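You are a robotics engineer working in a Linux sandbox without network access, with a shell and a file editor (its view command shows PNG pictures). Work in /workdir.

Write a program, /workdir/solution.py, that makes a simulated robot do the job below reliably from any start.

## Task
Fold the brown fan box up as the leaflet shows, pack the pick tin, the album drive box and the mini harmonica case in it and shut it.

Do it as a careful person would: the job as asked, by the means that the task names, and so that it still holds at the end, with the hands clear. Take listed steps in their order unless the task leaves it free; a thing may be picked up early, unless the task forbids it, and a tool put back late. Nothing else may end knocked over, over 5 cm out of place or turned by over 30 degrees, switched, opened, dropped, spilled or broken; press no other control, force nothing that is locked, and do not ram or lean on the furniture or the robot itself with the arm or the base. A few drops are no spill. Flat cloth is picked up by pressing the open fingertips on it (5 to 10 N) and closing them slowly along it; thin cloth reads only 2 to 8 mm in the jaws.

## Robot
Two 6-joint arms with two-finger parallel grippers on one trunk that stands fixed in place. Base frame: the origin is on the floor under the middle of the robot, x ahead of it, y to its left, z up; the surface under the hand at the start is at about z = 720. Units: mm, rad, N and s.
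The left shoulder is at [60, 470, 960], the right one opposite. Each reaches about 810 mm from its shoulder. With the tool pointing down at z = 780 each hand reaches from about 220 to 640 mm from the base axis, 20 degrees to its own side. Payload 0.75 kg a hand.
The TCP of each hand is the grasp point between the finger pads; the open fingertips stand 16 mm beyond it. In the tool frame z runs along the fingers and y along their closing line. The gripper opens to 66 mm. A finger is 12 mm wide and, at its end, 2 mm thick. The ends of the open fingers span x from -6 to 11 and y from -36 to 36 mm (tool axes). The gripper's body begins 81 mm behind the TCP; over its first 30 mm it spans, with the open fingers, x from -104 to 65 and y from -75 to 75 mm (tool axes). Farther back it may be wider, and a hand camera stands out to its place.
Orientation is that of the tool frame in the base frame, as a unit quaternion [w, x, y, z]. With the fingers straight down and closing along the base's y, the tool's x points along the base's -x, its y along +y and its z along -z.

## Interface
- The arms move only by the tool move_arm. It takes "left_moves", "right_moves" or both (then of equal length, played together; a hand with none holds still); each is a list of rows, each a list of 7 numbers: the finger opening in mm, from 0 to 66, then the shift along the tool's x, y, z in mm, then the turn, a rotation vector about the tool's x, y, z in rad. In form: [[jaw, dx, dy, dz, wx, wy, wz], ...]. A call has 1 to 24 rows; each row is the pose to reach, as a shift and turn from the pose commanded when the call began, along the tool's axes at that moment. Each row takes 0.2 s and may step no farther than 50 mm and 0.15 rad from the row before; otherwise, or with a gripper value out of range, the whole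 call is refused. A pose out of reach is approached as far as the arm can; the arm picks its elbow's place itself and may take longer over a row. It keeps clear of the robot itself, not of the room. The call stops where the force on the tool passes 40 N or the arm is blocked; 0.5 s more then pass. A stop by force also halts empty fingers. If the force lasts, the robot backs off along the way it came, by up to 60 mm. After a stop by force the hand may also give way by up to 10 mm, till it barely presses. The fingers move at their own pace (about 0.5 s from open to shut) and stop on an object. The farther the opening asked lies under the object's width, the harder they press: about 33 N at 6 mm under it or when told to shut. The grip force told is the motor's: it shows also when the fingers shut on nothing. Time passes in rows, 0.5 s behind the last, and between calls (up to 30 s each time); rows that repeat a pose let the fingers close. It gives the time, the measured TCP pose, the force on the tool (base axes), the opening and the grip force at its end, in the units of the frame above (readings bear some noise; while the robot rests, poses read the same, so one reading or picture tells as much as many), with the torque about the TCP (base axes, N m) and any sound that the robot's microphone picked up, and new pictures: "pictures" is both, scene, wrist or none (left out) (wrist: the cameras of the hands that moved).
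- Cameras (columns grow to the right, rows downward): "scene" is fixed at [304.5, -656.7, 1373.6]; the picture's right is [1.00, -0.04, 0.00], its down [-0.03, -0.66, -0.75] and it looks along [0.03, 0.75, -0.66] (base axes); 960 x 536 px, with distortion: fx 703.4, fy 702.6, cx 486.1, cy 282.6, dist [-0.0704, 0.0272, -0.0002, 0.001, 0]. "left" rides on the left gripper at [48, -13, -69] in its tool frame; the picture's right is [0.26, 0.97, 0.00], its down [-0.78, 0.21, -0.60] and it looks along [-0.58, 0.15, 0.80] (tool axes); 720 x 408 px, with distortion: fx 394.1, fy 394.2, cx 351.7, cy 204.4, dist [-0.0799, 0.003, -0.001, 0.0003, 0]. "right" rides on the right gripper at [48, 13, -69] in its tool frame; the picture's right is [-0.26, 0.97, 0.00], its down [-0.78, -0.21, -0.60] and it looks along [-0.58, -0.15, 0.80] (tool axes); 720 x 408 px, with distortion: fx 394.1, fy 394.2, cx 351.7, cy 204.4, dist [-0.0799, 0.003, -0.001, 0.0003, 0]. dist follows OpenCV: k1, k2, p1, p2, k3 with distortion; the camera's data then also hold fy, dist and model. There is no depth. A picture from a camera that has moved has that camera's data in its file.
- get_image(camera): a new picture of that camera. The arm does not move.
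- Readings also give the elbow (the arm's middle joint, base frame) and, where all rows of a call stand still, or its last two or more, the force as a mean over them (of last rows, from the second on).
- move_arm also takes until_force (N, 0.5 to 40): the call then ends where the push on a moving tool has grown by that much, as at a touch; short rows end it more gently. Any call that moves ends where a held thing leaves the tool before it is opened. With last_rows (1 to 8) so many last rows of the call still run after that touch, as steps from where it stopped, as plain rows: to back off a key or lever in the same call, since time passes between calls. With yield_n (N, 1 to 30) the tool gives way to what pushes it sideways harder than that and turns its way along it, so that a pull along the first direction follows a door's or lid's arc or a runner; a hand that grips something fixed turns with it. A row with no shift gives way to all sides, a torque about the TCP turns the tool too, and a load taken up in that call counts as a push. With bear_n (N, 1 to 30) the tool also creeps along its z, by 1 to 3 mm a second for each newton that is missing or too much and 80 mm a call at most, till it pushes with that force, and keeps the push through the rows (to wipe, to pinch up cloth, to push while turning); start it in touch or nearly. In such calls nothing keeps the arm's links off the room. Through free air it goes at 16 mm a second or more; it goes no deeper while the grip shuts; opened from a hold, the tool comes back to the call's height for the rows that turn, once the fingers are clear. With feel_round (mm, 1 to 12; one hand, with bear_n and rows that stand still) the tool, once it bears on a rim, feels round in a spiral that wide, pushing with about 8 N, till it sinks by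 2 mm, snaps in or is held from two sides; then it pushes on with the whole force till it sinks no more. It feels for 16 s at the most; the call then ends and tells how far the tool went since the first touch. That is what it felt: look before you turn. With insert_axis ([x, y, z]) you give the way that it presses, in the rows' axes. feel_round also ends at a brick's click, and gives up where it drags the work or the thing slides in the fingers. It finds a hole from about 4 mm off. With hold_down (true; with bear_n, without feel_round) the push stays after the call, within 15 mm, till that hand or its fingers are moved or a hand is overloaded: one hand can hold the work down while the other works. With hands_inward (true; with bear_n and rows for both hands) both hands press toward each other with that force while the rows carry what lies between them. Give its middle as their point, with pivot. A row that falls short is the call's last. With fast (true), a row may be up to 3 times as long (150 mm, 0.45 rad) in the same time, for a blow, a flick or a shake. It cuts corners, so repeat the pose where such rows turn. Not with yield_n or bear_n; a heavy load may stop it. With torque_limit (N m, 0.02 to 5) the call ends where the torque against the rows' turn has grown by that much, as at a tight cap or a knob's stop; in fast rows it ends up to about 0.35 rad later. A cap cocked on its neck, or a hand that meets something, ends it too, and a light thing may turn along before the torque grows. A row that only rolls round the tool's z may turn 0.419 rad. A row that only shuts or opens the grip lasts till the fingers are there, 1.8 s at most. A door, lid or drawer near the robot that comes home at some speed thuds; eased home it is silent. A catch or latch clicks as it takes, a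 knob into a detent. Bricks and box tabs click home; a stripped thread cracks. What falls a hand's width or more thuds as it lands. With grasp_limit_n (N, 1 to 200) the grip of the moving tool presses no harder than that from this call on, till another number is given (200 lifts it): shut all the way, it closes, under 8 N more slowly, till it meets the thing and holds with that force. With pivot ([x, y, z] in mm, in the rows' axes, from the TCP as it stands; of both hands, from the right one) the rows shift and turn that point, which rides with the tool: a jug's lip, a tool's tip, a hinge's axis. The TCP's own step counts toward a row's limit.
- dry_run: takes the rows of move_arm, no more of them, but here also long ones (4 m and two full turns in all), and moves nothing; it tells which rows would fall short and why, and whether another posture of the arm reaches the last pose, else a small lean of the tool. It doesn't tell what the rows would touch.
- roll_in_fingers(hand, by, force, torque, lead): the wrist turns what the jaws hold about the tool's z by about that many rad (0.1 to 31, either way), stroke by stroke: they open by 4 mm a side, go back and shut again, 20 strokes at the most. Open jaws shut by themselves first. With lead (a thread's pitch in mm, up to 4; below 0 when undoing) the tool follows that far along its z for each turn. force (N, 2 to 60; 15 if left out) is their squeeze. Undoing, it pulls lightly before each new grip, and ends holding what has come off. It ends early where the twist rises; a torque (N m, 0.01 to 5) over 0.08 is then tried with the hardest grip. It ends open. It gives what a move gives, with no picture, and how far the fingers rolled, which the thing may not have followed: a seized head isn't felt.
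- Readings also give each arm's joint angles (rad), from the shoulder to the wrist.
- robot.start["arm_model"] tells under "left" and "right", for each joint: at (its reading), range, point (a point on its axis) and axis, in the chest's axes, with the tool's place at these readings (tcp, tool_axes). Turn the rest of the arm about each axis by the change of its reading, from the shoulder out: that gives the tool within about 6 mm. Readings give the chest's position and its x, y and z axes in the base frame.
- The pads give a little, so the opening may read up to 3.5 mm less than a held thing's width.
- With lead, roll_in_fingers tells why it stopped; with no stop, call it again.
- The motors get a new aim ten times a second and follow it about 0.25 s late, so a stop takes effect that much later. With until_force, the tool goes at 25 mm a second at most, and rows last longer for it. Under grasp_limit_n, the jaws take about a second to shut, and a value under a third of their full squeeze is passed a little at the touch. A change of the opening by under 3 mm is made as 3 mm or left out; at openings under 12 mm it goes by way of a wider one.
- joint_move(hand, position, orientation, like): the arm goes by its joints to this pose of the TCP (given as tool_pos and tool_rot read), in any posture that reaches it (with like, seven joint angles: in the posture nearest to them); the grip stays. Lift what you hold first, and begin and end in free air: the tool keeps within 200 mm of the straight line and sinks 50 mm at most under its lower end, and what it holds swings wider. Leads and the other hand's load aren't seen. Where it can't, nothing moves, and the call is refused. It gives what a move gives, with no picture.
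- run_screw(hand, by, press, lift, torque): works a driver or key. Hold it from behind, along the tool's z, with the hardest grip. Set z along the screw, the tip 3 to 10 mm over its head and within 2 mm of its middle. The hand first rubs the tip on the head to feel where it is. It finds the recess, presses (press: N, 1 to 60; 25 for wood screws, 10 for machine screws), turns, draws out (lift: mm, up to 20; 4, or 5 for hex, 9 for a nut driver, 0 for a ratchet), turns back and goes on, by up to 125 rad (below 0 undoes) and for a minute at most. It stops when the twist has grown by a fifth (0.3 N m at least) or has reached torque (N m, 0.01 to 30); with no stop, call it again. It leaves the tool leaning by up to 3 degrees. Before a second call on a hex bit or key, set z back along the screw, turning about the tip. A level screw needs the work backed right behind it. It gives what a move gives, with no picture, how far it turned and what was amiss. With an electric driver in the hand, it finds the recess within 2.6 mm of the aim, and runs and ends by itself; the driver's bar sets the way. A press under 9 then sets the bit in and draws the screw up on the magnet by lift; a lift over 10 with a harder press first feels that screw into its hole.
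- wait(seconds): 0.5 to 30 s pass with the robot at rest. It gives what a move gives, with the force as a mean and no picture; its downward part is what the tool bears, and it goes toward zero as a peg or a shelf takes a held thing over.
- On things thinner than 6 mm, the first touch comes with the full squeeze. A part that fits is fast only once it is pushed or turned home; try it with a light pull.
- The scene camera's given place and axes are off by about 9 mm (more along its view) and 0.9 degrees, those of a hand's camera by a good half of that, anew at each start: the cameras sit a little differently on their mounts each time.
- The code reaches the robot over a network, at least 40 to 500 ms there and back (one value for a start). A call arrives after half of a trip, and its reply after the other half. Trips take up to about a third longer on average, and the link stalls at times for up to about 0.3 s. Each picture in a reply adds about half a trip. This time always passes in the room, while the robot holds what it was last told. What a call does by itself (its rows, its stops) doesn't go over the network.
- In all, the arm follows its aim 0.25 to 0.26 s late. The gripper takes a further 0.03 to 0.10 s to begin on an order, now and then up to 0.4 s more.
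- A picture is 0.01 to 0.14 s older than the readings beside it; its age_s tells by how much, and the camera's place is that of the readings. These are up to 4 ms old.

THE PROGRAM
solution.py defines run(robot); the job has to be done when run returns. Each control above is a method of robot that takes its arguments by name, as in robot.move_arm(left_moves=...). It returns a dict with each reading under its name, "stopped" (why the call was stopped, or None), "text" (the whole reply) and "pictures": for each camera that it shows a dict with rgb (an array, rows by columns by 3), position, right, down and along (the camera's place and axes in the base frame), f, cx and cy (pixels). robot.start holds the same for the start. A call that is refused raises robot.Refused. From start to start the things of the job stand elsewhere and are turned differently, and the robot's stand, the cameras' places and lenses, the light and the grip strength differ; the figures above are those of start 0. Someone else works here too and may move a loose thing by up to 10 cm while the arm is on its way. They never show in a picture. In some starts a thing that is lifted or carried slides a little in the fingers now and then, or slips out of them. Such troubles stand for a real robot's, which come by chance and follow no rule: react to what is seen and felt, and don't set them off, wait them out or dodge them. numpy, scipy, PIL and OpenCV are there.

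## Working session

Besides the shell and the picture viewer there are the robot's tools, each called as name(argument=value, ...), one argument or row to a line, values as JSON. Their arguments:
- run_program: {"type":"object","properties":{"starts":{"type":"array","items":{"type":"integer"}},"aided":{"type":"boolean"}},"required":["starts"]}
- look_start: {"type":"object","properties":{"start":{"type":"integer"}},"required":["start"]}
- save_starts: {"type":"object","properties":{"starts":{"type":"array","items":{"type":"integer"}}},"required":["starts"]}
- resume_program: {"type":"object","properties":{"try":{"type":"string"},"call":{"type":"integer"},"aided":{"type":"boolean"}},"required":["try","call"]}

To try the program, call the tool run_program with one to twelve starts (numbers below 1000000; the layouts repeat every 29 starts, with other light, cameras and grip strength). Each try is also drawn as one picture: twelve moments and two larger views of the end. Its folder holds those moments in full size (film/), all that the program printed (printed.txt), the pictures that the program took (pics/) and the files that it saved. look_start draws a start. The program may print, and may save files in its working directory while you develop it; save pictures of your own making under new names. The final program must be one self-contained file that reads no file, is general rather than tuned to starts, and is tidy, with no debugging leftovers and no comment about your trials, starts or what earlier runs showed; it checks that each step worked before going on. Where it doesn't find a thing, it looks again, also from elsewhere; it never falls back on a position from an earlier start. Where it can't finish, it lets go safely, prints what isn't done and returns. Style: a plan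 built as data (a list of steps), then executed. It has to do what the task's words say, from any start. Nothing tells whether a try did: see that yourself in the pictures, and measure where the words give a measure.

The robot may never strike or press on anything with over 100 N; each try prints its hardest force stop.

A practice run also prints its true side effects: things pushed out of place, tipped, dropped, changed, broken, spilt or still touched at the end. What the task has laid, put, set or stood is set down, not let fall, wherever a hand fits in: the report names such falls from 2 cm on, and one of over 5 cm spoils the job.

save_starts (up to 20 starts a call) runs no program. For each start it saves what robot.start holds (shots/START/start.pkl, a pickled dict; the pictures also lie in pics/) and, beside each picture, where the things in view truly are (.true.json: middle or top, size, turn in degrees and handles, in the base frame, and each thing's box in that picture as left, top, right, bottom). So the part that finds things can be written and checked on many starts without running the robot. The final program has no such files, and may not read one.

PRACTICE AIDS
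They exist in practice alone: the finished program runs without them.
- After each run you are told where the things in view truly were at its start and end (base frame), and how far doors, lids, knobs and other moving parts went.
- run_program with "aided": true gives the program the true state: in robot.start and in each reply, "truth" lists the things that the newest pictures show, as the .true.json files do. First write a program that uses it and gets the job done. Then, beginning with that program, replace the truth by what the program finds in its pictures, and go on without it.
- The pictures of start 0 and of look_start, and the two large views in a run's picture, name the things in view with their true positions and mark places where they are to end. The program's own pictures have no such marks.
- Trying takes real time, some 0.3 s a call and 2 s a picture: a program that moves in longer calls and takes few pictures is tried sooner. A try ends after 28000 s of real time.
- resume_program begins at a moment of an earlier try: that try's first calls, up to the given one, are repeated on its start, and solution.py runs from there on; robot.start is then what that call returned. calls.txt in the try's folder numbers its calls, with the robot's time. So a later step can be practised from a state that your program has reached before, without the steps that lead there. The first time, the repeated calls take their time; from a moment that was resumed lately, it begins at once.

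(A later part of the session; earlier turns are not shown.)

run_program(
  starts=[100,84,72,73,75,76,77,78,79,80,81,82],
  aided=true,
)

```text
start 100: the program ran to its end; ended at 859 s after 435 calls; force stops 0; side effects: none; picture: runs/091_start100/film.png
truly, at the start (base frame, mm): brown fan box middle [396.0, 299.0, 722.0], turned 179.0 degrees; pick tin middle [416.0, -125.0, 732.0], turned -74.0 degrees; brown fan box inside top [396.0, 297.0, 723.0], turned 179.0 degrees; album drive box middle [486.0, -99.0, 733.0], turned -69.0 degrees; mini harmonica case middle [551.0, -75.0, 734.0], turned -65.0 degrees; brown fan box front wall middle [398.0, 392.0, 722.0], turned to 0.3 degrees (shut 90.0, open 0.0); brown fan box wall top middle [398.0, 419.0, 723.0], turned to -0.0 degrees (shut 90.0, open 0.0); brown fan box left front ear middle [508.0, 392.0, 722.0], turned to -0.0 degrees (shut 90.0, open 0.0); brown fan box inner wall middle [399.0, 446.0, 723.0], turned to -0.0 degrees (shut 90.0, open 0.0); brown fan box left side middle [507.0, 297.0, 722.0], turned to -0.0 degrees (shut 90.0, open 0.0); brown fan box right front ear middle [287.0, 395.0, 722.0], turned to -0.0 degrees (shut 90.0, open 0.0); brown fan box right side middle [286.0, 300.0, 722.0], turned to -0.0 degrees (shut 90.0, open 0.0); tour t-shirt middle [370.0, 562.0, 757.0], its own corners (two of the hem, then the upper outer ends) [[360.0, 478.0, 722.0], [343.0, 570.0, 722.0], [471.0, 579.0, 721.0], [295.0, 505.0, 721.0]], the middle of its top edge [439.0, 650.0, 727.0], 17% lying open; brown fan box back wall middle [395.0, 205.0, 722.0], turned to 0.2 degrees (shut 90.0, open 0.0); brown fan box left back ear middle [505.0, 204.0, 722.0], turned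 to 0.2 degrees (shut 90.0, open 0.0); brown fan box right back ear middle [285.0, 208.0, 722.0], turned to 0.2 degrees (shut 90.0, open 0.0)
truly, at the end (base frame, mm): brown fan box middle [348.0, 26.0, 721.0], turned -2.0 degrees; brown fan box inside top [348.0, 28.0, 723.0], turned -2.0 degrees; folded tour t-shirt middle [431.0, -341.0, 772.0], turned -90.0 degrees; folded tour t-shirt middle [427.0, -339.0, 751.0], turned -89.0 degrees; folded tour t-shirt middle [427.0, -345.0, 730.0], turned -91.0 degrees; tour t-shirt middle [370.0, 580.0, 748.0], its own corners (two of the hem, then the upper outer ends) [[362.0, 485.0, 722.0], [357.0, 585.0, 722.0], [481.0, 586.0, 721.0], [296.0, 522.0, 722.0]], the middle of its top edge [443.0, 669.0, 726.0], 19% lying open; brown fan box back wall middle [351.0, 97.0, 746.0], turned to 87.4 degrees (shut 90.0, open 0.0); brown fan box left back ear middle [292.0, 95.0, 745.0], turned to 89.4 degrees (shut 90.0, open 0.0)
truly, parts that move: brown fan box front wall turns from 90 (shut) to 0 (open) degrees: 0.3 at the start, -0.2 to 90.5 on the way, 89.4 at the end; brown fan box wall top turns from 90 (shut) to 0 (open) degrees: -0 at the start, -0.4 to 97.7 on the way, 86.8 at the end; brown fan box left front ear turns from 90 (shut) to 0 (open) degrees: -0 at the start, -78.9 to 166.5 on the way, 89.6 at the end; brown fan box inner wall turns from 90 (shut) to 0 (open) degrees: -0 at the start, -0.5 to 109.1 on the way, 92.3 at the end; brown fan box left side turns from 90 (shut) to 0 (open) degrees: -0 at the start, -0 to 161 on the way, 90.1 at the end; brown fan box right front ear turns from 90 (shut) to 0 (open) degrees: -0 at the start, -77.7 to 157.2 on the way, 89.6 at the end; brown fan box right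 side turns from 90 (shut) to 0 (open) degrees: -0 at the start, -0 to 160.6 on the way, 90.2 at the end; brown fan box back wall turns from 90 (shut) to 0 (open) degrees: 0.2 at the start, -1.8 to 90.5 on the way, 87.4 at the end
room -45.0 462.0 603.0
249 r [ -5 -51  15] e[-5  1 -7] F[1 3 3] w35 | inner=43 front=90 top=97 stopped in row 8 (right hand): the held thing left the tool; the commanded pose is now the measure
== end @ 435
w+=103 s-=90 fe-=90 be-=90 s+=90 fe+=89 be+=89 inner=93 top=88 front=90 lid=92 w-=103 flap=87 back=88

start 84: the program ran to its end; ended at 967 s after 509 calls; force stops 0; side effects: none; picture: runs/091_start84/film.png
truly, at the start (base frame, mm): brown fan box middle [368.0, 176.0, 722.0], turned -153.0 degrees; pick tin middle [517.0, -233.0, 732.0], turned 79.0 degrees; brown fan box inside top [369.0, 175.0, 723.0], turned -153.0 degrees; album drive box middle [444.0, -225.0, 733.0], turned 84.0 degrees; mini harmonica case middle [374.0, -217.0, 734.0], turned 88.0 degrees; merchandise tray middle [446.0, -225.0, 725.0], turned 83.0 degrees; brown fan box right side middle [270.0, 125.0, 722.0], turned to -0.0 degrees (shut 90.0, open 0.0); brown fan box right back ear middle [313.0, 43.0, 722.0], turned to 0.2 degrees (shut 90.0, open 0.0); brown fan box back wall middle [411.0, 94.0, 722.0], turned to 0.2 degrees (shut 90.0, open 0.0); brown fan box right front ear middle [226.0, 210.0, 722.0], turned to -0.0 degrees (shut 90.0, open 0.0); brown fan box front wall middle [325.0, 259.0, 722.0], turned to 0.2 degrees (shut 90.0, open 0.0); brown fan box right lid wing middle [364.0, -33.0, 722.0], turned to -0.0 degrees (shut 90.0, open 0.0); brown fan box wall top middle [312.0, 283.0, 723.0], turned to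 0.0 degrees (shut 90.0, open 0.0); brown fan box lid flap middle [490.0, -59.0, 722.0], turned to -0.0 degrees (shut 90.0, open 0.0); brown fan box inner wall middle [300.0, 307.0, 723.0], turned to 0.0 degrees (shut 90.0, open 0.0); brown fan box left side middle [466.0, 227.0, 722.0], turned to -0.0 degrees (shut 90.0, open 0.0)
truly, at the end (base frame, mm): brown fan box middle [356.0, -56.0, 721.0], turned 0.0 degrees; pick tin middle [400.0, -50.0, 731.0], turned 90.0 degrees; brown fan box inside top [356.0, -55.0, 723.0], turned 0.0 degrees; album drive box middle [358.0, -46.0, 732.0], turned 95.0 degrees; mini harmonica case middle [311.0, -48.0, 733.0], turned 92.0 degrees; brown fan box lid flap middle [356.0, 23.0, 902.0], turned to 29.4 degrees (shut 90.0, open 0.0); brown fan box lid middle [356.0, 39.0, 822.0], turned to 44.0 degrees (shut 90.0, open 0.0); brown fan box right lid wing middle [434.0, 21.0, 824.0], turned to 102.8 degrees (shut 90.0, open 0.0); brown fan box left lid wing middle [278.0, 21.0, 824.0], turned to 102.6 degrees (shut 90.0, open 0.0); brown fan box wall top middle [357.0, -122.0, 770.0], turned to 86.1 degrees (shut 90.0, open 0.0); brown fan box right back ear middle [415.0, 11.0, 745.0], turned to 87.1 degrees (shut 90.0, open 0.0); brown fan box back wall middle [356.0, 28.0, 740.0], turned to 50.3 degrees (shut 90.0, open 0.0); brown fan box left back ear middle [296.0, 10.0, 746.0], turned to 89.1 degrees (shut 90.0, open 0.0); brown fan box right side middle [443.0, -56.0, 746.0], turned to 90.1 degrees (shut 90.0, open 0.0); brown fan box inner wall middle [357.0, -118.0, 746.0], turned to 93.0 degrees (shut 90.0, open 0.0); brown fan box left side middle [270.0, -57.0, 746.0], turned to 89.9 degrees (shut 90.0, open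 0.0)
truly, parts that move: brown fan box right side turns from 90 (shut) to 0 (open) degrees: -0 at the start, -0 to 160.9 on the way, 90.1 at the end; brown fan box right back ear turns from 90 (shut) to 0 (open) degrees: 0.2 at the start, -78.6 to 154.7 on the way, 87.1 at the end; brown fan box back wall turns from 90 (shut) to 0 (open) degrees: 0.2 at the start, -1.1 to 90.6 on the way, 50.3 at the end; brown fan box right front ear turns from 90 (shut) to 0 (open) degrees: -0 at the start, -78.7 to 156.1 on the way, 89.6 at the end; brown fan box front wall turns from 90 (shut) to 0 (open) degrees: 0.2 at the start, -0.2 to 90.4 on the way, 89.4 at the end; brown fan box right lid wing turns from 90 (shut) to 0 (open) degrees: -0 at the start, -0.1 to 172 on the way, 102.8 at the end; brown fan box wall top turns from 90 (shut) to 0 (open) degrees: 0 at the start, -0.5 to 97.8 on the way, 86.1 at the end; brown fan box lid flap turns from 90 (shut) to 0 (open) degrees: -0 at the start, -0 to 110.6 on the way, 29.4 at the end
room -165.0 354.0 597.0
!! FAILED shut 427 the lid will not go down
!! FAILED shut 452 the lid will not go down
!! FAILED shut 476 the lid will not go down
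!! FAILED shut 501 the lid will not go down
!! gave up
s-=90 fe-=90 be-=90 s+=91 fe+=89 be+=87 inner=93 top=86 front=90 w+=103 w-=103 flap=29 lid=44 back=50

start 72: the program ran to its end; ended at 929 s after 459 calls; force stops 0; side effects: none; picture: runs/091_start72/film.png
truly, at the start (base frame, mm): brown fan box middle [344.0, 209.0, 721.0], turned -178.0 degrees; pick tin middle [326.0, -153.0, 732.0], turned -94.0 degrees; brown fan box inside top [344.0, 208.0, 723.0], turned -178.0 degrees; album drive box middle [400.0, -153.0, 733.0], turned -90.0 degrees; mini harmonica case middle [470.0, -153.0, 734.0], turned -86.0 degrees; brown fan box back wall middle [346.0, 116.0, 721.0], turned to -0.0 degrees (shut 90.0, open 0.0); brown fan box left back ear middle [457.0, 120.0, 721.0], turned to 0.0 degrees (shut 90.0, open 0.0); brown fan box left side middle [454.0, 213.0, 721.0], turned to 0.0 degrees (shut 90.0, open 0.0); brown fan box lid middle [349.0, 28.0, 721.0], turned to -0.0 degrees (shut 90.0, open 0.0); brown fan box left lid wing middle [449.0, 28.0, 721.0], turned to 0.0 degrees (shut 90.0, open 0.0); brown fan box right back ear middle [236.0, 113.0, 721.0], turned to 0.0 degrees (shut 90.0, open 0.0); merchandise tray middle [398.0, -153.0, 725.0], turned -90.0 degrees; brown fan box front wall middle [341.0, 303.0, 721.0], turned to -0.0 degrees (shut 90.0, open 0.0); brown fan box right side middle [233.0, 206.0, 721.0], turned to 0.0 degrees (shut 90.0, open 0.0); brown fan box lid flap middle [352.0, -55.0, 721.0], turned to 0.0 degrees (shut 90.0, open 0.0); brown fan box left front ear middle [451.0, 308.0, 721.0], turned to -0.0 degrees (shut 90.0, open 0.0)
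truly, at the end (base frame, mm): brown fan box middle [351.0, -24.0, 721.0], turned 1.0 degrees; pick tin middle [393.0, -16.0, 731.0], turned -88.0 degrees; brown fan box inside top [351.0, -22.0, 723.0], turned 1.0 degrees; folded tour t-shirt middle [431.0, -341.0, 772.0], turned -90.0 degrees; folded tour t-shirt middle [427.0, -339.0, 751.0], turned -89.0 degrees; tour t-shirt middle [370.0, 562.0, 757.0], its own corners (two of the hem, then the upper outer ends) [[360.0, 478.0, 722.0], [343.0, 570.0, 722.0], [471.0, 579.0, 721.0], [295.0, 505.0, 721.0]], the middle of its top edge [439.0, 650.0, 727.0], 17% lying open; folded tour t-shirt middle [427.0, -345.0, 730.0], turned -91.0 degrees; merchandise tray middle [398.0, -153.0, 725.0], turned -90.0 degrees; brown fan box wall top middle [353.0, -90.0, 770.0], turned to 84.4 degrees (shut 90.0, open 0.0); brown fan box front wall middle [353.0, -93.0, 746.0], turned to 89.5 degrees (shut 90.0, open 0.0)
truly, parts that move: brown fan box back wall turns from 90 (shut) to 0 (open) degrees: -0 at the start, -1.7 to 90.5 on the way, 87.5 at the end; brown fan box left back ear turns from 90 (shut) to 0 (open) degrees: 0 at the start, -78.9 to 163.7 on the way, 89.4 at the end; brown fan box left side turns from 90 (shut) to 0 (open) degrees: 0 at the start, 0 to 161.3 on the way, 89.9 at the end; brown fan box lid turns from 90 (shut) to 0 (open) degrees: -0 at the start, -0.3 to 93 on the way, 93 at the end; brown fan box left lid wing turns from 90 (shut) to 0 (open) degrees: 0 at the start, 0 to 172 on the way, 102.8 at the end; brown fan box right back ear turns from 90 (shut) to 0 (open) degrees: 0 at the start, -78.6 to 153 on the way, 89.4 at the end; brown fan box front wall turns from 90 (shut) to 0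 (open) degrees: -0 at the start, -0.5 to 90.5 on the way, 89.5 at the end; brown fan box right side turns from 90 (shut) to 0 (open) degrees: 0 at the start, 0 to 160.9 on the way, 89.3 at the end
room -99.0 453.0 534.0
277 r [ -3 -61   6] e[-3  1 -1] F[ 0 -1  0] w20 | inner=95 top=71 stopped in row 4 (right hand): the held thing left the tool; the commanded pose is now the measured one
== end @ 459
s-=91 fe-=90 be-=89 s+=89 fe+=89 be+=90 inner=96 top=84 front=90 back=87 w+=103 w-=103 flap=86 lid=93

start 73: the program ran to its end; ended at 878 s after 404 calls; force stops 0; side effects: none; picture: runs/091_start73/film.png
truly, at the start (base frame, mm): brown fan box middle [394.0, 245.0, 721.0], turned -38.0 degrees; pick tin middle [294.0, -181.0, 732.0], turned -101.0 degrees; brown fan box inside top [395.0, 246.0, 723.0], turned -38.0 degrees; album drive box middle [368.0, -189.0, 733.0], turned -96.0 degrees; mini harmonica case middle [437.0, -197.0, 734.0], turned -92.0 degrees; brown fan box front wall middle [336.0, 172.0, 721.0], turned to -0.0 degrees (shut 90.0, open 0.0); brown fan box right side middle [481.0, 176.0, 721.0], turned to 0.0 degrees (shut 90.0, open 0.0); brown fan box back wall middle [452.0, 318.0, 721.0], turned to -0.0 degrees (shut 90.0, open 0.0); brown fan box wall top middle [319.0, 150.0, 721.0], turned to -0.0 degrees (shut 90.0, open 0.0); brown fan box left side middle [308.0, 314.0, 721.0], turned to 0.0 degrees (shut 90.0, open 0.0); brown fan box right front ear middle [422.0, 102.0, 721.0], turned to -0.0 degrees (shut 90.0, open 0.0); brown fan box inner wall middle [303.0, 129.0, 721.0], turned to 0.0 degrees (shut 90.0, open 0.0); brown fan box right back ear middle [539.0, 249.0, 721.0], turned to 0.0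 degrees (shut 90.0, open 0.0); brown fan box left front ear middle [249.0, 239.0, 721.0], turned to -0.0 degrees (shut 90.0, open 0.0); brown fan box left back ear middle [366.0, 386.0, 721.0], turned to 0.0 degrees (shut 90.0, open 0.0); brown fan box lid middle [507.0, 387.0, 721.0], turned to 0.0 degrees (shut 90.0, open 0.0)
truly, at the end (base frame, mm): brown fan box middle [354.0, -29.0, 721.0], turned 0.0 degrees; folded tour t-shirt middle [381.0, -391.0, 772.0], turned -90.0 degrees; folded tour t-shirt middle [377.0, -389.0, 751.0], turned -89.0 degrees; tour t-shirt middle [320.0, 512.0, 757.0], its own corners (two of the hem, then the upper outer ends) [[310.0, 428.0, 722.0], [293.0, 520.0, 722.0], [421.0, 529.0, 721.0], [245.0, 455.0, 721.0]], the middle of its top edge [389.0, 600.0, 727.0], 17% lying open; folded tour t-shirt middle [377.0, -395.0, 730.0], turned -91.0 degrees; merchandise tray middle [366.0, -189.0, 725.0], turned -97.0 degrees; brown fan box wall top middle [353.0, -95.0, 770.0], turned to 88.7 degrees (shut 90.0, open 0.0); brown fan box front wall middle [353.0, -98.0, 746.0], turned to 89.4 degrees (shut 90.0, open 0.0); brown fan box inner wall middle [353.0, -91.0, 746.0], turned to 91.0 degrees (shut 90.0, open 0.0); brown fan box lid flap middle [353.0, -87.0, 750.0], turned to 86.6 degrees (shut 90.0, open 0.0)
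truly, parts that move: brown fan box front wall turns from 90 (shut) to 0 (open) degrees: -0 at the start, -0.2 to 90.4 on the way, 89.4 at the end; brown fan box right side turns from 90 (shut) to 0 (open) degrees: 0 at the start, 0 to 160.6 on the way, 91.1 at the end; brown fan box back wall turns from 90 (shut) to 0 (open) degrees: -0 at the start, -1.5 to 90.5 on the way, 87.4 at the end; brown fan box wall top turns from 90 (shut) to 0 (open) degrees: -0 at the start, -0.1 to 97.2 on the way, 88.7 at the end; brown fan box left side turns from 90 (shut) to 0 (open) degrees: 0 at the start, 0 to 161 on the way, 89.2 at the end; brown fan box right front ear turns from 90 (shut) to 0 (open) degrees: -0 at the start, -77.6 to 158.9 on the way, 89.6 at the end; brown fan box inner wall turns from 90 (shut) to 0 (open) degrees: 0 at the start, 0 to 109.5 on the way, 91 at the end; brown fan box right back ear turns from 90 (shut) to 0 (open) degrees: 0 at the start, -77.6 to 156.5 on the way, 89.5 at the end
room -123.0 405.0 603.0
== end @ 404
s-=89 fe-=90 be-=90 s+=92 fe+=89 be+=90 inner=92 top=89 front=90 back=87 w+=104 w-=103 flap=87 lid=92

start 75: the program ran to its end; ended at 795 s after 417 calls; force stops 0; side effects: none; picture: runs/091_start75/film.png
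truly, at the start (base frame, mm): brown fan box middle [441.0, 89.0, 722.0], turned 8.0 degrees; pick tin middle [438.0, -224.0, 732.0], turned 85.0 degrees; brown fan box inside top [441.0, 90.0, 723.0], turned 8.0 degrees; album drive box middle [364.0, -223.0, 733.0], turned 89.0 degrees; mini harmonica case middle [294.0, -222.0, 734.0], turned 94.0 degrees; merchandise tray middle [366.0, -223.0, 725.0], turned 89.0 degrees; folded tour t-shirt middle [431.0, -441.0, 772.0], turned -90.0 degrees; folded tour t-shirt middle [427.0, -439.0, 751.0], turned -89.0 degrees; brown fan box left side middle [332.0, 72.0, 722.0], turned to 0.0 degrees (shut 90.0, open 0.0); brown fan box left back ear middle [318.0, 164.0, 721.0], turned to 0.0 degrees (shut 90.0, open 0.0); folded tour t-shirt middle [427.0, -445.0, 730.0], turned -91.0 degrees; brown fan box left front ear middle [346.0, -21.0, 722.0], turned to -0.0 degrees (shut 90.0, open 0.0); brown fan box back wall middle [428.0, 181.0, 722.0], turned to 0.2 degrees (shut 90.0, open 0.0); brown fan box front wall middle [455.0, -4.0, 722.0], turned to -0.0 degrees (shut 90.0, open 0.0); brown fan box wall top middle [459.0, -31.0, 722.0], turned to -0.0 degrees (shut 90.0, open 0.0); brown fan box left lid wing middle [315.0, 256.0, 722.0], turned to -0.0 degrees (shut 90.0, open 0.0)
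truly, at the end (base frame, mm): brown fan box middle [356.0, -43.0, 721.0], turned 0.0 degrees; folded tour t-shirt middle [431.0, -441.0, 772.0], turned -90.0 degrees; tour t-shirt middle [367.0, 482.0, 748.0], its own corners (two of the hem, then the upper outer ends) [[357.0, 377.0, 723.0], [348.0, 481.0, 722.0], [476.0, 485.0, 721.0], [299.0, 416.0, 721.0]], the middle of its top edge [441.0, 565.0, 725.0], 18% lying open; folded tour t-shirt middle [427.0, -439.0, 751.0], turned -89.0 degrees; folded tour t-shirt middle [427.0, -445.0, 730.0], turned -91.0 degrees; merchandise tray middle [366.0, -223.0, 725.0], turned 89.0 degrees; brown fan box wall top middle [356.0, -109.0, 770.0], turned to 85.1 degrees (shut 90.0, open 0.0); brown fan box front wall middle [356.0, -112.0, 746.0], turned to 89.5 degrees (shut 90.0, open 0.0); brown fan box inner wall middle [356.0, -105.0, 746.0], turned to 94.8 degrees (shut 90.0, open 0.0); brown fan box lid flap middle [356.0, -101.0, 751.0], turned to 86.6 degrees (shut 90.0, open 0.0)
truly, parts that move: brown fan box left side turns from 90 (shut) to 0 (open) degrees: 0 at the start, 0 to 161.4 on the way, 89.2 at the end; brown fan box left back ear turns from 90 (shut) to 0 (open) degrees: 0 at the start, -78.9 to 162.6 on the way, 89.4 at the end; brown fan box left front ear turns from 90 (shut) to 0 (open) degrees: -0 at the start, -78.9 to 164.7 on the way, 89.6 at the end; brown fan box back wall turns from 90 (shut) to 0 (open) degrees: 0.2 at the start, -1 to 90.5 on the way, 87.4 at the end; brown fan box front wall turns from 90 (shut) to 0 (open) degrees: -0 at the start, -0.2 to 90.4 on the way, 89.5 at the end; brown fan box wall top turns from 90 (shut) to 0 (open) degrees: -0 at the start, -0.4 to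 97.3 on the way, 85.1 at the end; brown fan box left lid wing turns from 90 (shut) to 0 (open) degrees: -0 at the start, -0 to 172 on the way, 102.5 at the end; brown fan box inner wall turns from 90 (shut) to 0 (open) degrees: 0 at the start, 0 to 109.6 on the way, 94.8 at the end
room -168.0 363.0 680.0
== end @ 417
s-=89 fe-=91 be-=89 s+=91 fe+=90 be+=89 inner=95 top=85 front=90 w+=103 w-=103 flap=87 lid=92 back=87

start 76: the program ran to its end; ended at 779 s after 423 calls; force stops 0; side effects: none; picture: runs/091_start76/film.png
truly, at the start (base frame, mm): brown fan box middle [325.0, 246.0, 721.0], turned -171.0 degrees; pick tin middle [324.0, -153.0, 732.0], turned -93.0 degrees; brown fan box inside top [325.0, 244.0, 723.0], turned -171.0 degrees; album drive box middle [398.0, -152.0, 733.0], turned -89.0 degrees; mini harmonica case middle [468.0, -150.0, 734.0], turned -85.0 degrees; brown fan box back wall middle [340.0, 154.0, 721.0], turned to -0.0 degrees (shut 90.0, open 0.0); brown fan box left side middle [434.0, 264.0, 721.0], turned to 0.0 degrees (shut 90.0, open 0.0); brown fan box left back ear middle [449.0, 172.0, 721.0], turned to 0.0 degrees (shut 90.0, open 0.0); merchandise tray middle [396.0, -152.0, 725.0], turned -89.0 degrees; brown fan box lid flap middle [368.0, -16.0, 721.0], turned to 0.0 degrees (shut 90.0, open 0.0); brown fan box lid middle [354.0, 67.0, 721.0], turned to -0.0 degrees (shut 90.0, open 0.0); brown fan box front wall middle [310.0, 338.0, 721.0], turned to -0.0 degrees (shut 90.0, open 0.0); brown fan box right side middle [216.0, 228.0, 721.0], turned to 0.0 degrees (shut 90.0, open 0.0); brown fan box right back ear middle [231.0, 136.0, 721.0], turned to 0.0 degrees (shut 90.0,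 open 0.0); brown fan box left lid wing middle [453.0, 80.0, 721.0], turned to 0.0 degrees (shut 90.0, open 0.0); brown fan box left front ear middle [419.0, 357.0, 721.0], turned to -0.0 degrees (shut 90.0, open 0.0)
truly, at the end (base frame, mm): brown fan box middle [356.0, -29.0, 721.0], turned 1.0 degrees; pick tin middle [398.0, -25.0, 731.0], turned -92.0 degrees; brown fan box inside top [356.0, -27.0, 723.0], turned 1.0 degrees; album drive box middle [354.0, -22.0, 732.0], turned -86.0 degrees; mini harmonica case middle [308.0, -25.0, 733.0], turned -87.0 degrees; folded tour t-shirt middle [431.0, -341.0, 772.0], turned -90.0 degrees; folded tour t-shirt middle [427.0, -339.0, 751.0], turned -89.0 degrees; tour t-shirt middle [370.0, 562.0, 757.0], its own corners (two of the hem, then the upper outer ends) [[360.0, 478.0, 722.0], [343.0, 570.0, 722.0], [471.0, 579.0, 721.0], [295.0, 505.0, 721.0]], the middle of its top edge [439.0, 650.0, 727.0], 17% lying open; folded tour t-shirt middle [427.0, -345.0, 730.0], turned -91.0 degrees; merchandise tray middle [396.0, -157.0, 725.0], turned -90.0 degrees; brown fan box wall top middle [357.0, -95.0, 770.0], turned to 84.4 degrees (shut 90.0, open 0.0); brown fan box front wall middle [357.0, -98.0, 746.0], turned to 89.4 degrees (shut 90.0, open 0.0); brown fan box inner wall middle [357.0, -91.0, 747.0], turned to 94.9 degrees (shut 90.0, open 0.0); brown fan box lid flap middle [357.0, -87.0, 749.0], turned to 86.6 degrees (shut 90.0, open 0.0)
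truly, parts that move: brown fan box back wall turns from 90 (shut) to 0 (open) degrees: -0 at the start, -0.9 to 90.5 on the way, 87.4 at the end; brown fan box left side turns from 90 (shut) to 0 (open) degrees: 0 at the start, 0 to 160.4 on the way, 89.3 at the end; brown fan box left back ear turns from 90 (shut) to 0 (open) degrees: 0 at the start, -77.1 to 159 on the way, 89.5 at the end; brown fan box lid flap turns from 90 (shut) to 0 (open) degrees: 0 at the start, 0 to 103.2 on the way, 86.6 at the end; brown fan box lid turns from 90 (shut) to 0 (open) degrees: -0 at the start, -0.3 to 92.9 on the way, 92.9 at the end; brown fan box front wall turns from 90 (shut) to 0 (open) degrees: -0 at the start, -0.3 to 90.5 on the way, 89.4 at the end; brown fan box right side turns from 90 (shut) to 0 (open) degrees: 0 at the start, 0 to 160.8 on the way, 90.1 at the end; brown fan box right back ear turns from 90 (shut) to 0 (open) degrees: 0 at the start, -78.3 to 152.9 on the way, 89.4 at the end
room -99.0 450.0 588.0
244 r [ -4 -59   5] e[-4  3 -2] F[-1 -3  0] w21 | inner=91 top=75 stopped in row 4 (right hand): the held thing left the tool; the commanded pose is now the measured one
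== end @ 423
s-=89 fe-=91 be-=90 s+=90 fe+=90 be+=90 inner=95 top=84 front=90 w+=103 w-=103 flap=87 lid=93 back=87

start 77: the program ran to its end; ended at 760 s after 412 calls; force stops 0; side effects: none; picture: runs/091_start77/film.png
truly, at the start (base frame, mm): brown fan box middle [353.0, 208.0, 721.0], turned 175.0 degrees; pick tin middle [326.0, -153.0, 732.0], turned -94.0 degrees; brown fan box inside top [352.0, 206.0, 723.0], turned 175.0 degrees; album drive box middle [400.0, -153.0, 733.0], turned -90.0 degrees; mini harmonica case middle [470.0, -153.0, 734.0], turned -86.0 degrees; merchandise tray middle [398.0, -153.0, 725.0], turned -90.0 degrees; folded tour t-shirt middle [431.0, -341.0, 772.0], turned -90.0 degrees; brown fan box lid flap middle [331.0, -56.0, 721.0], turned to 0.0 degrees (shut 90.0, open 0.0); folded tour t-shirt middle [427.0, -339.0, 751.0], turned -89.0 degrees; brown fan box front wall middle [360.0, 301.0, 721.0], turned to -0.0 degrees (shut 90.0, open 0.0); brown fan box left front ear middle [471.0, 293.0, 721.0], turned to -0.0 degrees (shut 90.0, open 0.0); brown fan box wall top middle [362.0, 328.0, 721.0], turned to -0.0 degrees (shut 90.0, open 0.0); brown fan box left side middle [463.0, 198.0, 721.0], turned to 0.0 degrees (shut 90.0, open 0.0); brown fan box inner wall middle [365.0, 355.0, 721.0], turned to 0.0 degrees (shut 90.0, open 0.0); folded tour t-shirt middle [427.0, -345.0, 730.0], turned -91.0 degrees; brown fan box left lid wing middle [437.0, 16.0, 721.0], turned to 0.0 degrees (shut 90.0, open 0.0)
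truly, at the end (base frame, mm): brown fan box middle [354.0, -24.0, 721.0], turned -1.0 degrees; pick tin middle [398.0, -21.0, 731.0], turned -91.0 degrees; brown fan box inside top [354.0, -22.0, 723.0], turned -1.0 degrees; folded tour t-shirt middle [431.0, -341.0, 772.0], turned -90.0 degrees; folded tour t-shirt middle [427.0, -339.0, 751.0], turned -89.0 degrees; tour t-shirt middle [370.0, 562.0, 757.0], its own corners (two of the hem, then the upper outer ends) [[360.0, 478.0, 722.0], [343.0, 570.0, 722.0], [471.0, 579.0, 721.0], [295.0, 505.0, 721.0]], the middle of its top edge [439.0, 650.0, 727.0], 17% lying open; folded tour t-shirt middle [427.0, -345.0, 730.0], turned -91.0 degrees; merchandise tray middle [398.0, -153.0, 725.0], turned -90.0 degrees; brown fan box wall top middle [352.0, -90.0, 770.0], turned to 82.5 degrees (shut 90.0, open 0.0); brown fan box front wall middle [352.0, -93.0, 746.0], turned to 89.5 degrees (shut 90.0, open 0.0)
truly, parts that move: brown fan box lid flap turns from 90 (shut) to 0 (open) degrees: 0 at the start, 0 to 126.3 on the way, 86.8 at the end; brown fan box front wall turns from 90 (shut) to 0 (open) degrees: -0 at the start, -0.1 to 90.5 on the way, 89.5 at the end; brown fan box left front ear turns from 90 (shut) to 0 (open) degrees: -0 at the start, -77.7 to 165 on the way, 89.6 at the end; brown fan box wall top turns from 90 (shut) to 0 (open) degrees: -0 at the start, -0.2 to 98.3 on the way, 82.5 at the end; brown fan box left side turns from 90 (shut) to 0 (open) degrees: 0 at the start, 0 to 160.6 on the way, 90.3 at the end; brown fan box inner wall turns from 90 (shut) to 0 (open) degrees: 0 at the start, 0 to 109.6 on the way, 96.6 at the end; brown fan box left lid wing turns from 90 (shut)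 to 0 (open) degrees: 0 at the start, 0 to 172 on the way, 102.4 at the end; brown fan box lid turns from 90 (shut) to 0 (open) degrees: -0 at the start, -0.4 to 92.9 on the way, 92.9 at the end
room -99.0 453.0 600.0
== end @ 412
s-=90 fe-=91 be-=90 s+=91 fe+=90 be+=90 inner=97 top=82 front=90 w+=103 w-=103 flap=87 lid=93 back=87

start 78: the program ran to its end; ended at 780 s after 426 calls; force stops 0; side effects: none; picture: runs/091_start78/film.png
truly, at the start (base frame, mm): brown fan box middle [317.0, 244.0, 721.0], turned -169.0 degrees; pick tin middle [305.0, -157.0, 732.0], turned -94.0 degrees; brown fan box inside top [318.0, 242.0, 723.0], turned -169.0 degrees; album drive box middle [379.0, -156.0, 733.0], turned -89.0 degrees; mini harmonica case middle [449.0, -155.0, 734.0], turned -85.0 degrees; brown fan box left side middle [426.0, 264.0, 721.0], turned to 0.0 degrees (shut 90.0, open 0.0); merchandise tray middle [377.0, -156.0, 725.0], turned -89.0 degrees; brown fan box left front ear middle [408.0, 357.0, 721.0], turned to -0.0 degrees (shut 90.0, open 0.0); brown fan box left back ear middle [443.0, 173.0, 721.0], turned to 0.0 degrees (shut 90.0, open 0.0); brown fan box lid flap middle [366.0, -17.0, 721.0], turned to 0.0 degrees (shut 90.0, open 0.0); brown fan box front wall middle [300.0, 335.0, 721.0], turned to -0.0 degrees (shut 90.0, open 0.0); brown fan box back wall middle [334.0, 152.0, 721.0], turned to -0.0 degrees (shut 90.0, open 0.0); brown fan box wall top middle [295.0, 362.0, 721.0], turned to -0.0 degrees (shut 90.0, open 0.0); brown fan box right lid wing middle [253.0, 44.0, 721.0], turned to 0.0 degrees (shut 90.0, open 0.0); brown fan box lid middle [351.0, 65.0, 721.0], turned to -0.0 degrees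 (shut 90.0, open 0.0); folded tour t-shirt middle [431.0, -341.0, 772.0], turned -90.0 degrees
truly, at the end (base frame, mm): brown fan box middle [352.0, -21.0, 721.0], turned -1.0 degrees; pick tin middle [397.0, -13.0, 731.0], turned -88.0 degrees; brown fan box inside top [352.0, -20.0, 723.0], turned -1.0 degrees; folded tour t-shirt middle [432.0, -342.0, 772.0], turned -90.0 degrees; folded tour t-shirt middle [427.0, -340.0, 751.0], turned -89.0 degrees; tour t-shirt middle [370.0, 562.0, 757.0], its own corners (two of the hem, then the upper outer ends) [[360.0, 478.0, 722.0], [343.0, 570.0, 722.0], [471.0, 579.0, 721.0], [295.0, 505.0, 721.0]], the middle of its top edge [439.0, 650.0, 727.0], 17% lying open; folded tour t-shirt middle [427.0, -346.0, 730.0], turned -91.0 degrees; merchandise tray middle [385.0, -154.0, 725.0], turned -88.0 degrees; brown fan box wall top middle [351.0, -87.0, 770.0], turned to 88.2 degrees (shut 90.0, open 0.0)
truly, parts that move: brown fan box left side turns from 90 (shut) to 0 (open) degrees: 0 at the start, 0 to 160.9 on the way, 89.8 at the end; brown fan box left front ear turns from 90 (shut) to 0 (open) degrees: -0 at the start, -78.8 to 168.9 on the way, 89.6 at the end; brown fan box left back ear turns from 90 (shut) to 0 (open) degrees: 0 at the start, -78.7 to 159.5 on the way, 89.4 at the end; brown fan box lid flap turns from 90 (shut) to 0 (open) degrees: 0 at the start, 0 to 124.1 on the way, 86.2 at the end; brown fan box front wall turns from 90 (shut) to 0 (open) degrees: -0 at the start, -0.3 to 90.5 on the way, 89.4 at the end; brown fan box back wall turns from 90 (shut) to 0 (open) degrees: -0 at the start, -0.8 to 90.5 on the way, 87.4 at the end; brown fan box wall top turns from 90 (shut)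 to 0 (open) degrees: -0 at the start, -0.1 to 97.9 on the way, 88.2 at the end; brown fan box right lid wing turns from 90 (shut) to 0 (open) degrees: 0 at the start, -0.1 to 172 on the way, 102.9 at the end
room -99.0 456.0 639.0
379 r [  53 -106   81] e[ 102 -110    2] F[-2  0 -1] w0 |  min->[  48 -179   19] y-74 t174 stopped in row 8 (right hand): the held thing left the tool; the commanded pose
!! FAILED harm 379 the arm was stopped: stopped in row 8 (right hand): the held thing left the tool; the commanded pose is now the measured one
== end @ 426
s-=90 fe-=90 be-=90 s+=91 fe+=90 be+=90 inner=92 top=88 front=90 w+=103 w-=103 flap=86 lid=92 back=88

start 79: the program ran to its end; ended at 757 s after 409 calls; force stops 0; side effects: none; picture: runs/091_start79/film.png
truly, at the start (base frame, mm): brown fan box middle [442.0, 77.0, 721.0], turned -22.0 degrees; pick tin middle [325.0, -300.0, 732.0], turned -93.0 degrees; brown fan box inside top [443.0, 78.0, 723.0], turned -22.0 degrees; album drive box middle [399.0, -299.0, 733.0], turned -89.0 degrees; mini harmonica case middle [469.0, -297.0, 734.0], turned -85.0 degrees; merchandise tray middle [397.0, -299.0, 725.0], turned -89.0 degrees; brown fan box left front ear middle [304.0, 30.0, 721.0], turned to -0.0 degrees (shut 90.0, open 0.0); brown fan box left side middle [340.0, 118.0, 721.0], turned to 0.0 degrees (shut 90.0, open 0.0); brown fan box front wall middle [407.0, -10.0, 721.0], turned to -0.0 degrees (shut 90.0, open 0.0); brown fan box wall top middle [396.0, -35.0, 721.0], turned to -0.0 degrees (shut 90.0, open 0.0); brown fan box inner wall middle [386.0, -60.0, 721.0], turned to 0.0 degrees (shut 90.0, open 0.0); folded tour t-shirt middle [431.0, -491.0, 772.0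], turned -90.0 degrees; brown fan box left back ear middle [375.0, 204.0, 721.0], turned to 0.0 degrees (shut 90.0, open 0.0); folded tour t-shirt middle [427.0, -489.0, 751.0], turned -89.0 degrees; brown fan box back wall middle [477.0, 163.0, 721.0], turned to -0.0 degrees (shut 90.0, open 0.0); brown fan box right front ear middle [508.0, -53.0, 721.0], turned to -0.0 degrees (shut 90.0, open 0.0)
truly, at the end (base frame, mm): brown fan box middle [366.0, -74.0, 721.0], turned 2.0 degrees; tour t-shirt middle [370.0, 412.0, 757.0], its own corners (two of the hem, then the upper outer ends) [[360.0, 328.0, 722.0], [343.0, 420.0, 722.0], [471.0, 429.0, 721.0], [295.0, 355.0, 721.0]], the middle of its top edge [439.0, 500.0, 727.0], 17% lying open; folded tour t-shirt middle [431.0, -491.0, 772.0], turned -90.0 degrees; folded tour t-shirt middle [427.0, -489.0, 751.0], turned -89.0 degrees; folded tour t-shirt middle [427.0, -495.0, 730.0], turned -91.0 degrees; merchandise tray middle [397.0, -299.0, 725.0], turned -89.0 degrees; brown fan box wall top middle [368.0, -140.0, 770.0], turned to 84.3 degrees (shut 90.0, open 0.0); brown fan box front wall middle [368.0, -143.0, 746.0], turned to 89.4 degrees (shut 90.0, open 0.0); brown fan box lid flap middle [368.0, -132.0, 751.0], turned to 87.3 degrees (shut 90.0, open 0.0); brown fan box inner wall middle [368.0, -136.0, 747.0], turned to 94.9 degrees (shut 90.0, open 0.0)
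truly, parts that move: brown fan box left front ear turns from 90 (shut) to 0 (open) degrees: -0 at the start, -78.5 to 160.1 on the way, 89.6 at the end; brown fan box left side turns from 90 (shut) to 0 (open) degrees: 0 at the start, 0 to 160.8 on the way, 90 at the end; brown fan box front wall turns from 90 (shut) to 0 (open) degrees: -0 at the start, -0.1 to 90.4 on the way, 89.4 at the end; brown fan box wall top turns from 90 (shut) to 0 (open) degrees: -0 at the start, -0.7 to 98.2 on the way, 84.3 at the end; brown fan box inner wall turns from 90 (shut) to 0 (open) degrees: 0 at the start, 0 to 109.6 on the way, 94.9 at the end; brown fan box left back ear turns from 90 (shut) to 0 (open) degrees: 0 at the start, -78.4 to 161.5 on the way, 89.4 at the end; brown fan box back wall turns from 90 (shut) to 0 (open) degrees: -0 at the start, -1.4 to 90.5 on the way, 87.4 at the end; brown fan box right front ear turns from 90 (shut) to 0 (open) degrees: -0 at the start, -78 to 157.8 on the way, 89.6 at the end
room -240.0 309.0 588.0
== end @ 409
s-=90 be-=90 fe-=89 s+=92 be+=90 fe+=90 inner=96 top=84 front=90 back=87 w+=103 w-=103 flap=87 lid=92

start 80: the program ran to its end; ended at 903 s after 430 calls; force stops 0; side effects: none; picture: runs/091_start80/film.png
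truly, at the start (base frame, mm): brown fan box middle [386.0, 259.0, 721.0], turned -157.0 degrees; pick tin middle [325.0, -160.0, 732.0], turned -89.0 degrees; brown fan box inside top [387.0, 257.0, 723.0], turned -157.0 degrees; album drive box middle [399.0, -153.0, 733.0], turned -84.0 degrees; mini harmonica case middle [468.0, -146.0, 734.0], turned -80.0 degrees; brown fan box back wall middle [423.0, 173.0, 721.0], turned to -0.0 degrees (shut 90.0, open 0.0); merchandise tray middle [397.0, -153.0, 725.0], turned -84.0 degrees; brown fan box left side middle [488.0, 302.0, 721.0], turned to 0.0 degrees (shut 90.0, open 0.0); brown fan box right lid wing middle [367.0, 50.0, 721.0], turned to 0.0 degrees (shut 90.0, open 0.0); brown fan box front wall middle [349.0, 344.0, 721.0], turned to -0.0 degrees (shut 90.0, open 0.0); brown fan box right side middle [285.0, 215.0, 721.0], turned to 0.0 degrees (shut 90.0, open 0.0); brown fan box left back ear middle [524.0, 217.0, 721.0], turned to 0.0 degrees (shut 90.0, open 0.0); brown fan box right back ear middle [321.0, 130.0, 721.0], turned to 0.0 degrees (shut 90.0, open 0.0); brown fan box wall top middle [339.0, 369.0, 721.0], turned to -0.0 degrees (shut 90.0, open 0.0); brown fan box lid middle [458.0, 92.0, 721.0], turned to 0.0 degrees (shut 90.0, open 0.0); brown fan box left front ear middle [450.0, 389.0, 721.0], turned to -0.0 degrees (shut 90.0, open 0.0)
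truly, at the end (base frame, mm): brown fan box middle [360.0, -14.0, 721.0], turned 1.0 degrees; pick tin middle [404.0, -7.0, 731.0], turned -89.0 degrees; brown fan box inside top [360.0, -12.0, 723.0], turned 1.0 degrees; album drive box middle [361.0, -6.0, 732.0], turned -87.0 degrees; folded tour t-shirt middle [431.0, -341.0, 772.0], turned -90.0 degrees; folded tour t-shirt middle [427.0, -339.0, 751.0], turned -89.0 degrees; tour t-shirt middle [370.0, 562.0, 757.0], its own corners (two of the hem, then the upper outer ends) [[360.0, 478.0, 722.0], [343.0, 570.0, 722.0], [471.0, 579.0, 721.0], [295.0, 505.0, 721.0]], the middle of its top edge [439.0, 650.0, 727.0], 17% lying open; folded tour t-shirt middle [427.0, -345.0, 730.0], turned -91.0 degrees; merchandise tray middle [397.0, -153.0, 725.0], turned -84.0 degrees; brown fan box wall top middle [361.0, -80.0, 770.0], turned to 83.2 degrees (shut 90.0, open 0.0)
truly, parts that move: brown fan box back wall turns from 90 (shut) to 0 (open) degrees: -0 at the start, -1.3 to 90.5 on the way, 87.4 at the end; brown fan box left side turns from 90 (shut) to 0 (open) degrees: 0 at the start, 0 to 160.9 on the way, 90.5 at the end; brown fan box right lid wing turns from 90 (shut) to 0 (open) degrees: 0 at the start, -0.1 to 172 on the way, 102.8 at the end; brown fan box front wall turns from 90 (shut) to 0 (open) degrees: -0 at the start, -0.2 to 90.5 on the way, 89.4 at the end; brown fan box right side turns from 90 (shut) to 0 (open) degrees: 0 at the start, 0 to 160.8 on the way, 90.2 at the end; brown fan box left back ear turns from 90 (shut) to 0 (open) degrees: 0 at the start, -78.8 to 160.6 on the way, 89.4 at the end; brown fan box right back ear turns from 90 (shut) to 0 (open) degrees: 0 at the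 start, -78.3 to 151.9 on the way, 89.4 at the end; brown fan box wall top turns from 90 (shut) to 0 (open) degrees: -0 at the start, -0.2 to 98.7 on the way, 83.2 at the end
room -87.0 453.0 588.0
250 r [ -1 -51  18] e[-1  1 -4] F[1 2 2] w35 | inner=39 top=99 front=90 stopped in row 8 (right hand): the held thing left the tool; the commanded pose is now the measure
== end @ 430
s-=90 fe-=91 be-=90 s+=90 fe+=90 be+=90 inner=96 top=83 front=90 back=86 w+=103 w-=103 flap=87 lid=92

start 81: the program ran to its end; ended at 596 s after 280 calls; force stops 5, the hardest at 40 N; side effects: none; picture: runs/091_start81/film.png
truly, at the start (base frame, mm): brown fan box middle [447.0, 211.0, 721.0], turned 173.0 degrees; pick tin middle [328.0, -153.0, 732.0], turned -95.0 degrees; brown fan box inside top [446.0, 209.0, 723.0], turned 173.0 degrees; album drive box middle [402.0, -154.0, 733.0], turned -90.0 degrees; mini harmonica case middle [472.0, -154.0, 734.0], turned -86.0 degrees; brown fan box right side middle [337.0, 225.0, 721.0], turned to 0.0 degrees (shut 90.0, open 0.0); brown fan box right back ear middle [325.0, 133.0, 721.0], turned to 0.0 degrees (shut 90.0, open 0.0); merchandise tray middle [400.0, -154.0, 725.0], turned -90.0 degrees; brown fan box back wall middle [435.0, 118.0, 721.0], turned to -0.0 degrees (shut 90.0, open 0.0); brown fan box lid flap middle [413.0, -52.0, 721.0], turned to 0.0 degrees (shut 90.0, open 0.0); brown fan box right front ear middle [349.0, 319.0, 721.0], turned to -0.0 degrees (shut 90.0, open 0.0); brown fan box front wall middle [458.0, 303.0, 721.0], turned to -0.0 degrees (shut 90.0, open 0.0); brown fan box right lid wing middle [324.0, 41.0, 721.0], turned to 0.0 degrees (shut 90.0, open 0.0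); folded tour t-shirt middle [431.0, -341.0, 772.0], turned -90.0 degrees; brown fan box lid middle [424.0, 31.0, 721.0], turned to 0.0 degrees (shut 90.0, open 0.0); brown fan box wall top middle [462.0, 331.0, 721.0], turned to -0.0 degrees (shut 90.0, open 0.0)
truly, at the end (base frame, mm): brown fan box middle [344.0, 23.0, 721.0], turned 3.0 degrees; pick tin middle [345.0, -207.0, 732.0], turned -90.0 degrees; brown fan box inside top [344.0, 25.0, 723.0], turned 3.0 degrees; album drive box middle [418.0, -202.0, 733.0], turned -85.0 degrees; mini harmonica case middle [483.0, -187.0, 734.0], turned -87.0 degrees; brown fan box inner wall middle [348.0, -63.0, 781.0], turned to 79.3 degrees (shut 90.0, open 0.0); brown fan box wall top middle [349.0, -78.0, 761.0], turned to 5.0 degrees (shut 90.0, open 0.0); brown fan box right side middle [429.0, 28.0, 746.0], turned to 91.9 degrees (shut 90.0, open 0.0); brown fan box right front ear middle [404.0, -40.0, 745.0], turned to 88.5 degrees (shut 90.0, open 0.0); brown fan box right back ear middle [399.0, 94.0, 745.0], turned to 86.0 degrees (shut 90.0, open 0.0); brown fan box front wall middle [348.0, -61.0, 740.0], turned to 50.3 degrees (shut 90.0, open 0.0); brown fan box left front ear middle [291.0, -44.0, 745.0], turned to 92.7 degrees (shut 90.0, open 0.0); brown fan box left side middle [258.0, 19.0, 746.0], turned to 91.8 degrees (shut 90.0, open 0.0); brown fan box left back ear middle [282.0, 86.0, 745.0], turned to 90.3 degrees (shut 90.0, open 0.0); brown fan box back wall middle [339.0, 117.0, 721.0], turned to 0.0 degrees (shut 90.0, open 0.0); brown fan box lid middle [335.0, 205.0, 721.0], turned to -0.0 degrees (shut 90.0, open 0.0)
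truly, parts that move: brown fan box right side turns from 90 (shut) to 0 (open) degrees: 0 at the start, 0 to 160.8 on the way, 91.9 at the end; brown fan box right back ear turns from 90 (shut) to 0 (open) degrees: 0 at the start, -78.3 to 155.4 on the way, 86 at the end; brown fan box back wall turns from 90 (shut) to 0 (open) degrees: -0 at the start, -1.4 to 2.1 on the way, 0 at the end; brown fan box lid flap turns from 90 (shut) to 0 (open) degrees: 0 at the start, 0 to 1.3 on the way, 1.2 at the end; brown fan box right front ear turns from 90 (shut) to 0 (open) degrees: -0 at the start, -78.3 to 153.7 on the way, 88.5 at the end; brown fan box front wall turns from 90 (shut) to 0 (open) degrees: -0 at the start, -0.1 to 91.2 on the way, 50.3 at the end; brown fan box right lid wing turns from 90 (shut) to 0 (open) degrees: 0 at the start, 0 to 1.4 on the way, 1.3 at the end; brown fan box lid turns from 90 (shut) to 0 (open) degrees: 0 at the start, -0.1 to 11.4 on the way, -0 at the end
room -96.0 456.0 651.0
237 r [ -2 -56   1] e[-2  6 -6] F[2 3 1] w32 | inner=128 top=4 stopped in row 2 (left hand): the force on the tool passed its limit at 40 N (the readings are from after t
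!! FAILED roll 237 the arm was stopped: stopped in row 2 (left hand): the force on the tool passed its limit at 40 N (the readings are from after the stop) (hand on the o
!! recover failed the right arm would not go: it found no way there; nothing moved
238 r [ -9 -69  10] e[  -7  -13 -110] F[ 1  2 -1] w31 | front=86 inner=131 top=3 box[ -7 -15] -1 tilt 3 stopped in row 6 (right hand): the force on the tool passed its li
!! FAILED roll 238 the arm was stopped: stopped in row 6 (right hand): the force on the tool passed its limit at 40 N (the readings are from after the stop) (hand on the 
239 r [  11 -129   18] e[  -2  293 -299] F[-5 -3  1] w29 | front=89 back=2 inner=138 pic->[ -20 -144   12] y-90 alb->[  53 -145   13] y-85 min->[ 119 -135   14] y-87 mer-
!! recover failed the right arm was stopped: stopped (right hand): the force on the tool passed its limit at 40 N (the readings are from after the stop); the commanded po
240 r [  -2 -136   61] e[-13  -7 -59] F[ 1  0 -3] w31 | front=87 back=-1 inner=133 top=5 lid=11 box[ -3 -84] 4 tilt 15 stopped in row 7 (right hand): the force on the too
!! FAILED roll 240 the arm was stopped: stopped in row 7 (right hand): the force on the tool passed its limit at 40 N (the readings are from after the stop); the commande
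268 r [ -2 -53  23] e[-2  2 20] F[ 6  9 -4] w49 | inner=81 front=77 top=6 fe+=89 fe-=94 stopped in row 3 (right hand): the force on the tool passed its limit at 40 N (the
!! FAILED roll 268 the arm was stopped: stopped in row 3 (right hand): the force on the tool passed its limit at 40 N (the readings are from after the stop); the commande
!! gave up
s-=92 fe-=93 be-=91 s+=92 fe+=89 be+=87 inner=80 top=6 front=50 back=-0 lid=-0 w+=1 w-=1 flap=1

start 82: the program ran to its end; ended at 675 s after 335 calls; force stops 1, the hardest at 40 N; side effects: none; picture: runs/091_start82/film.png
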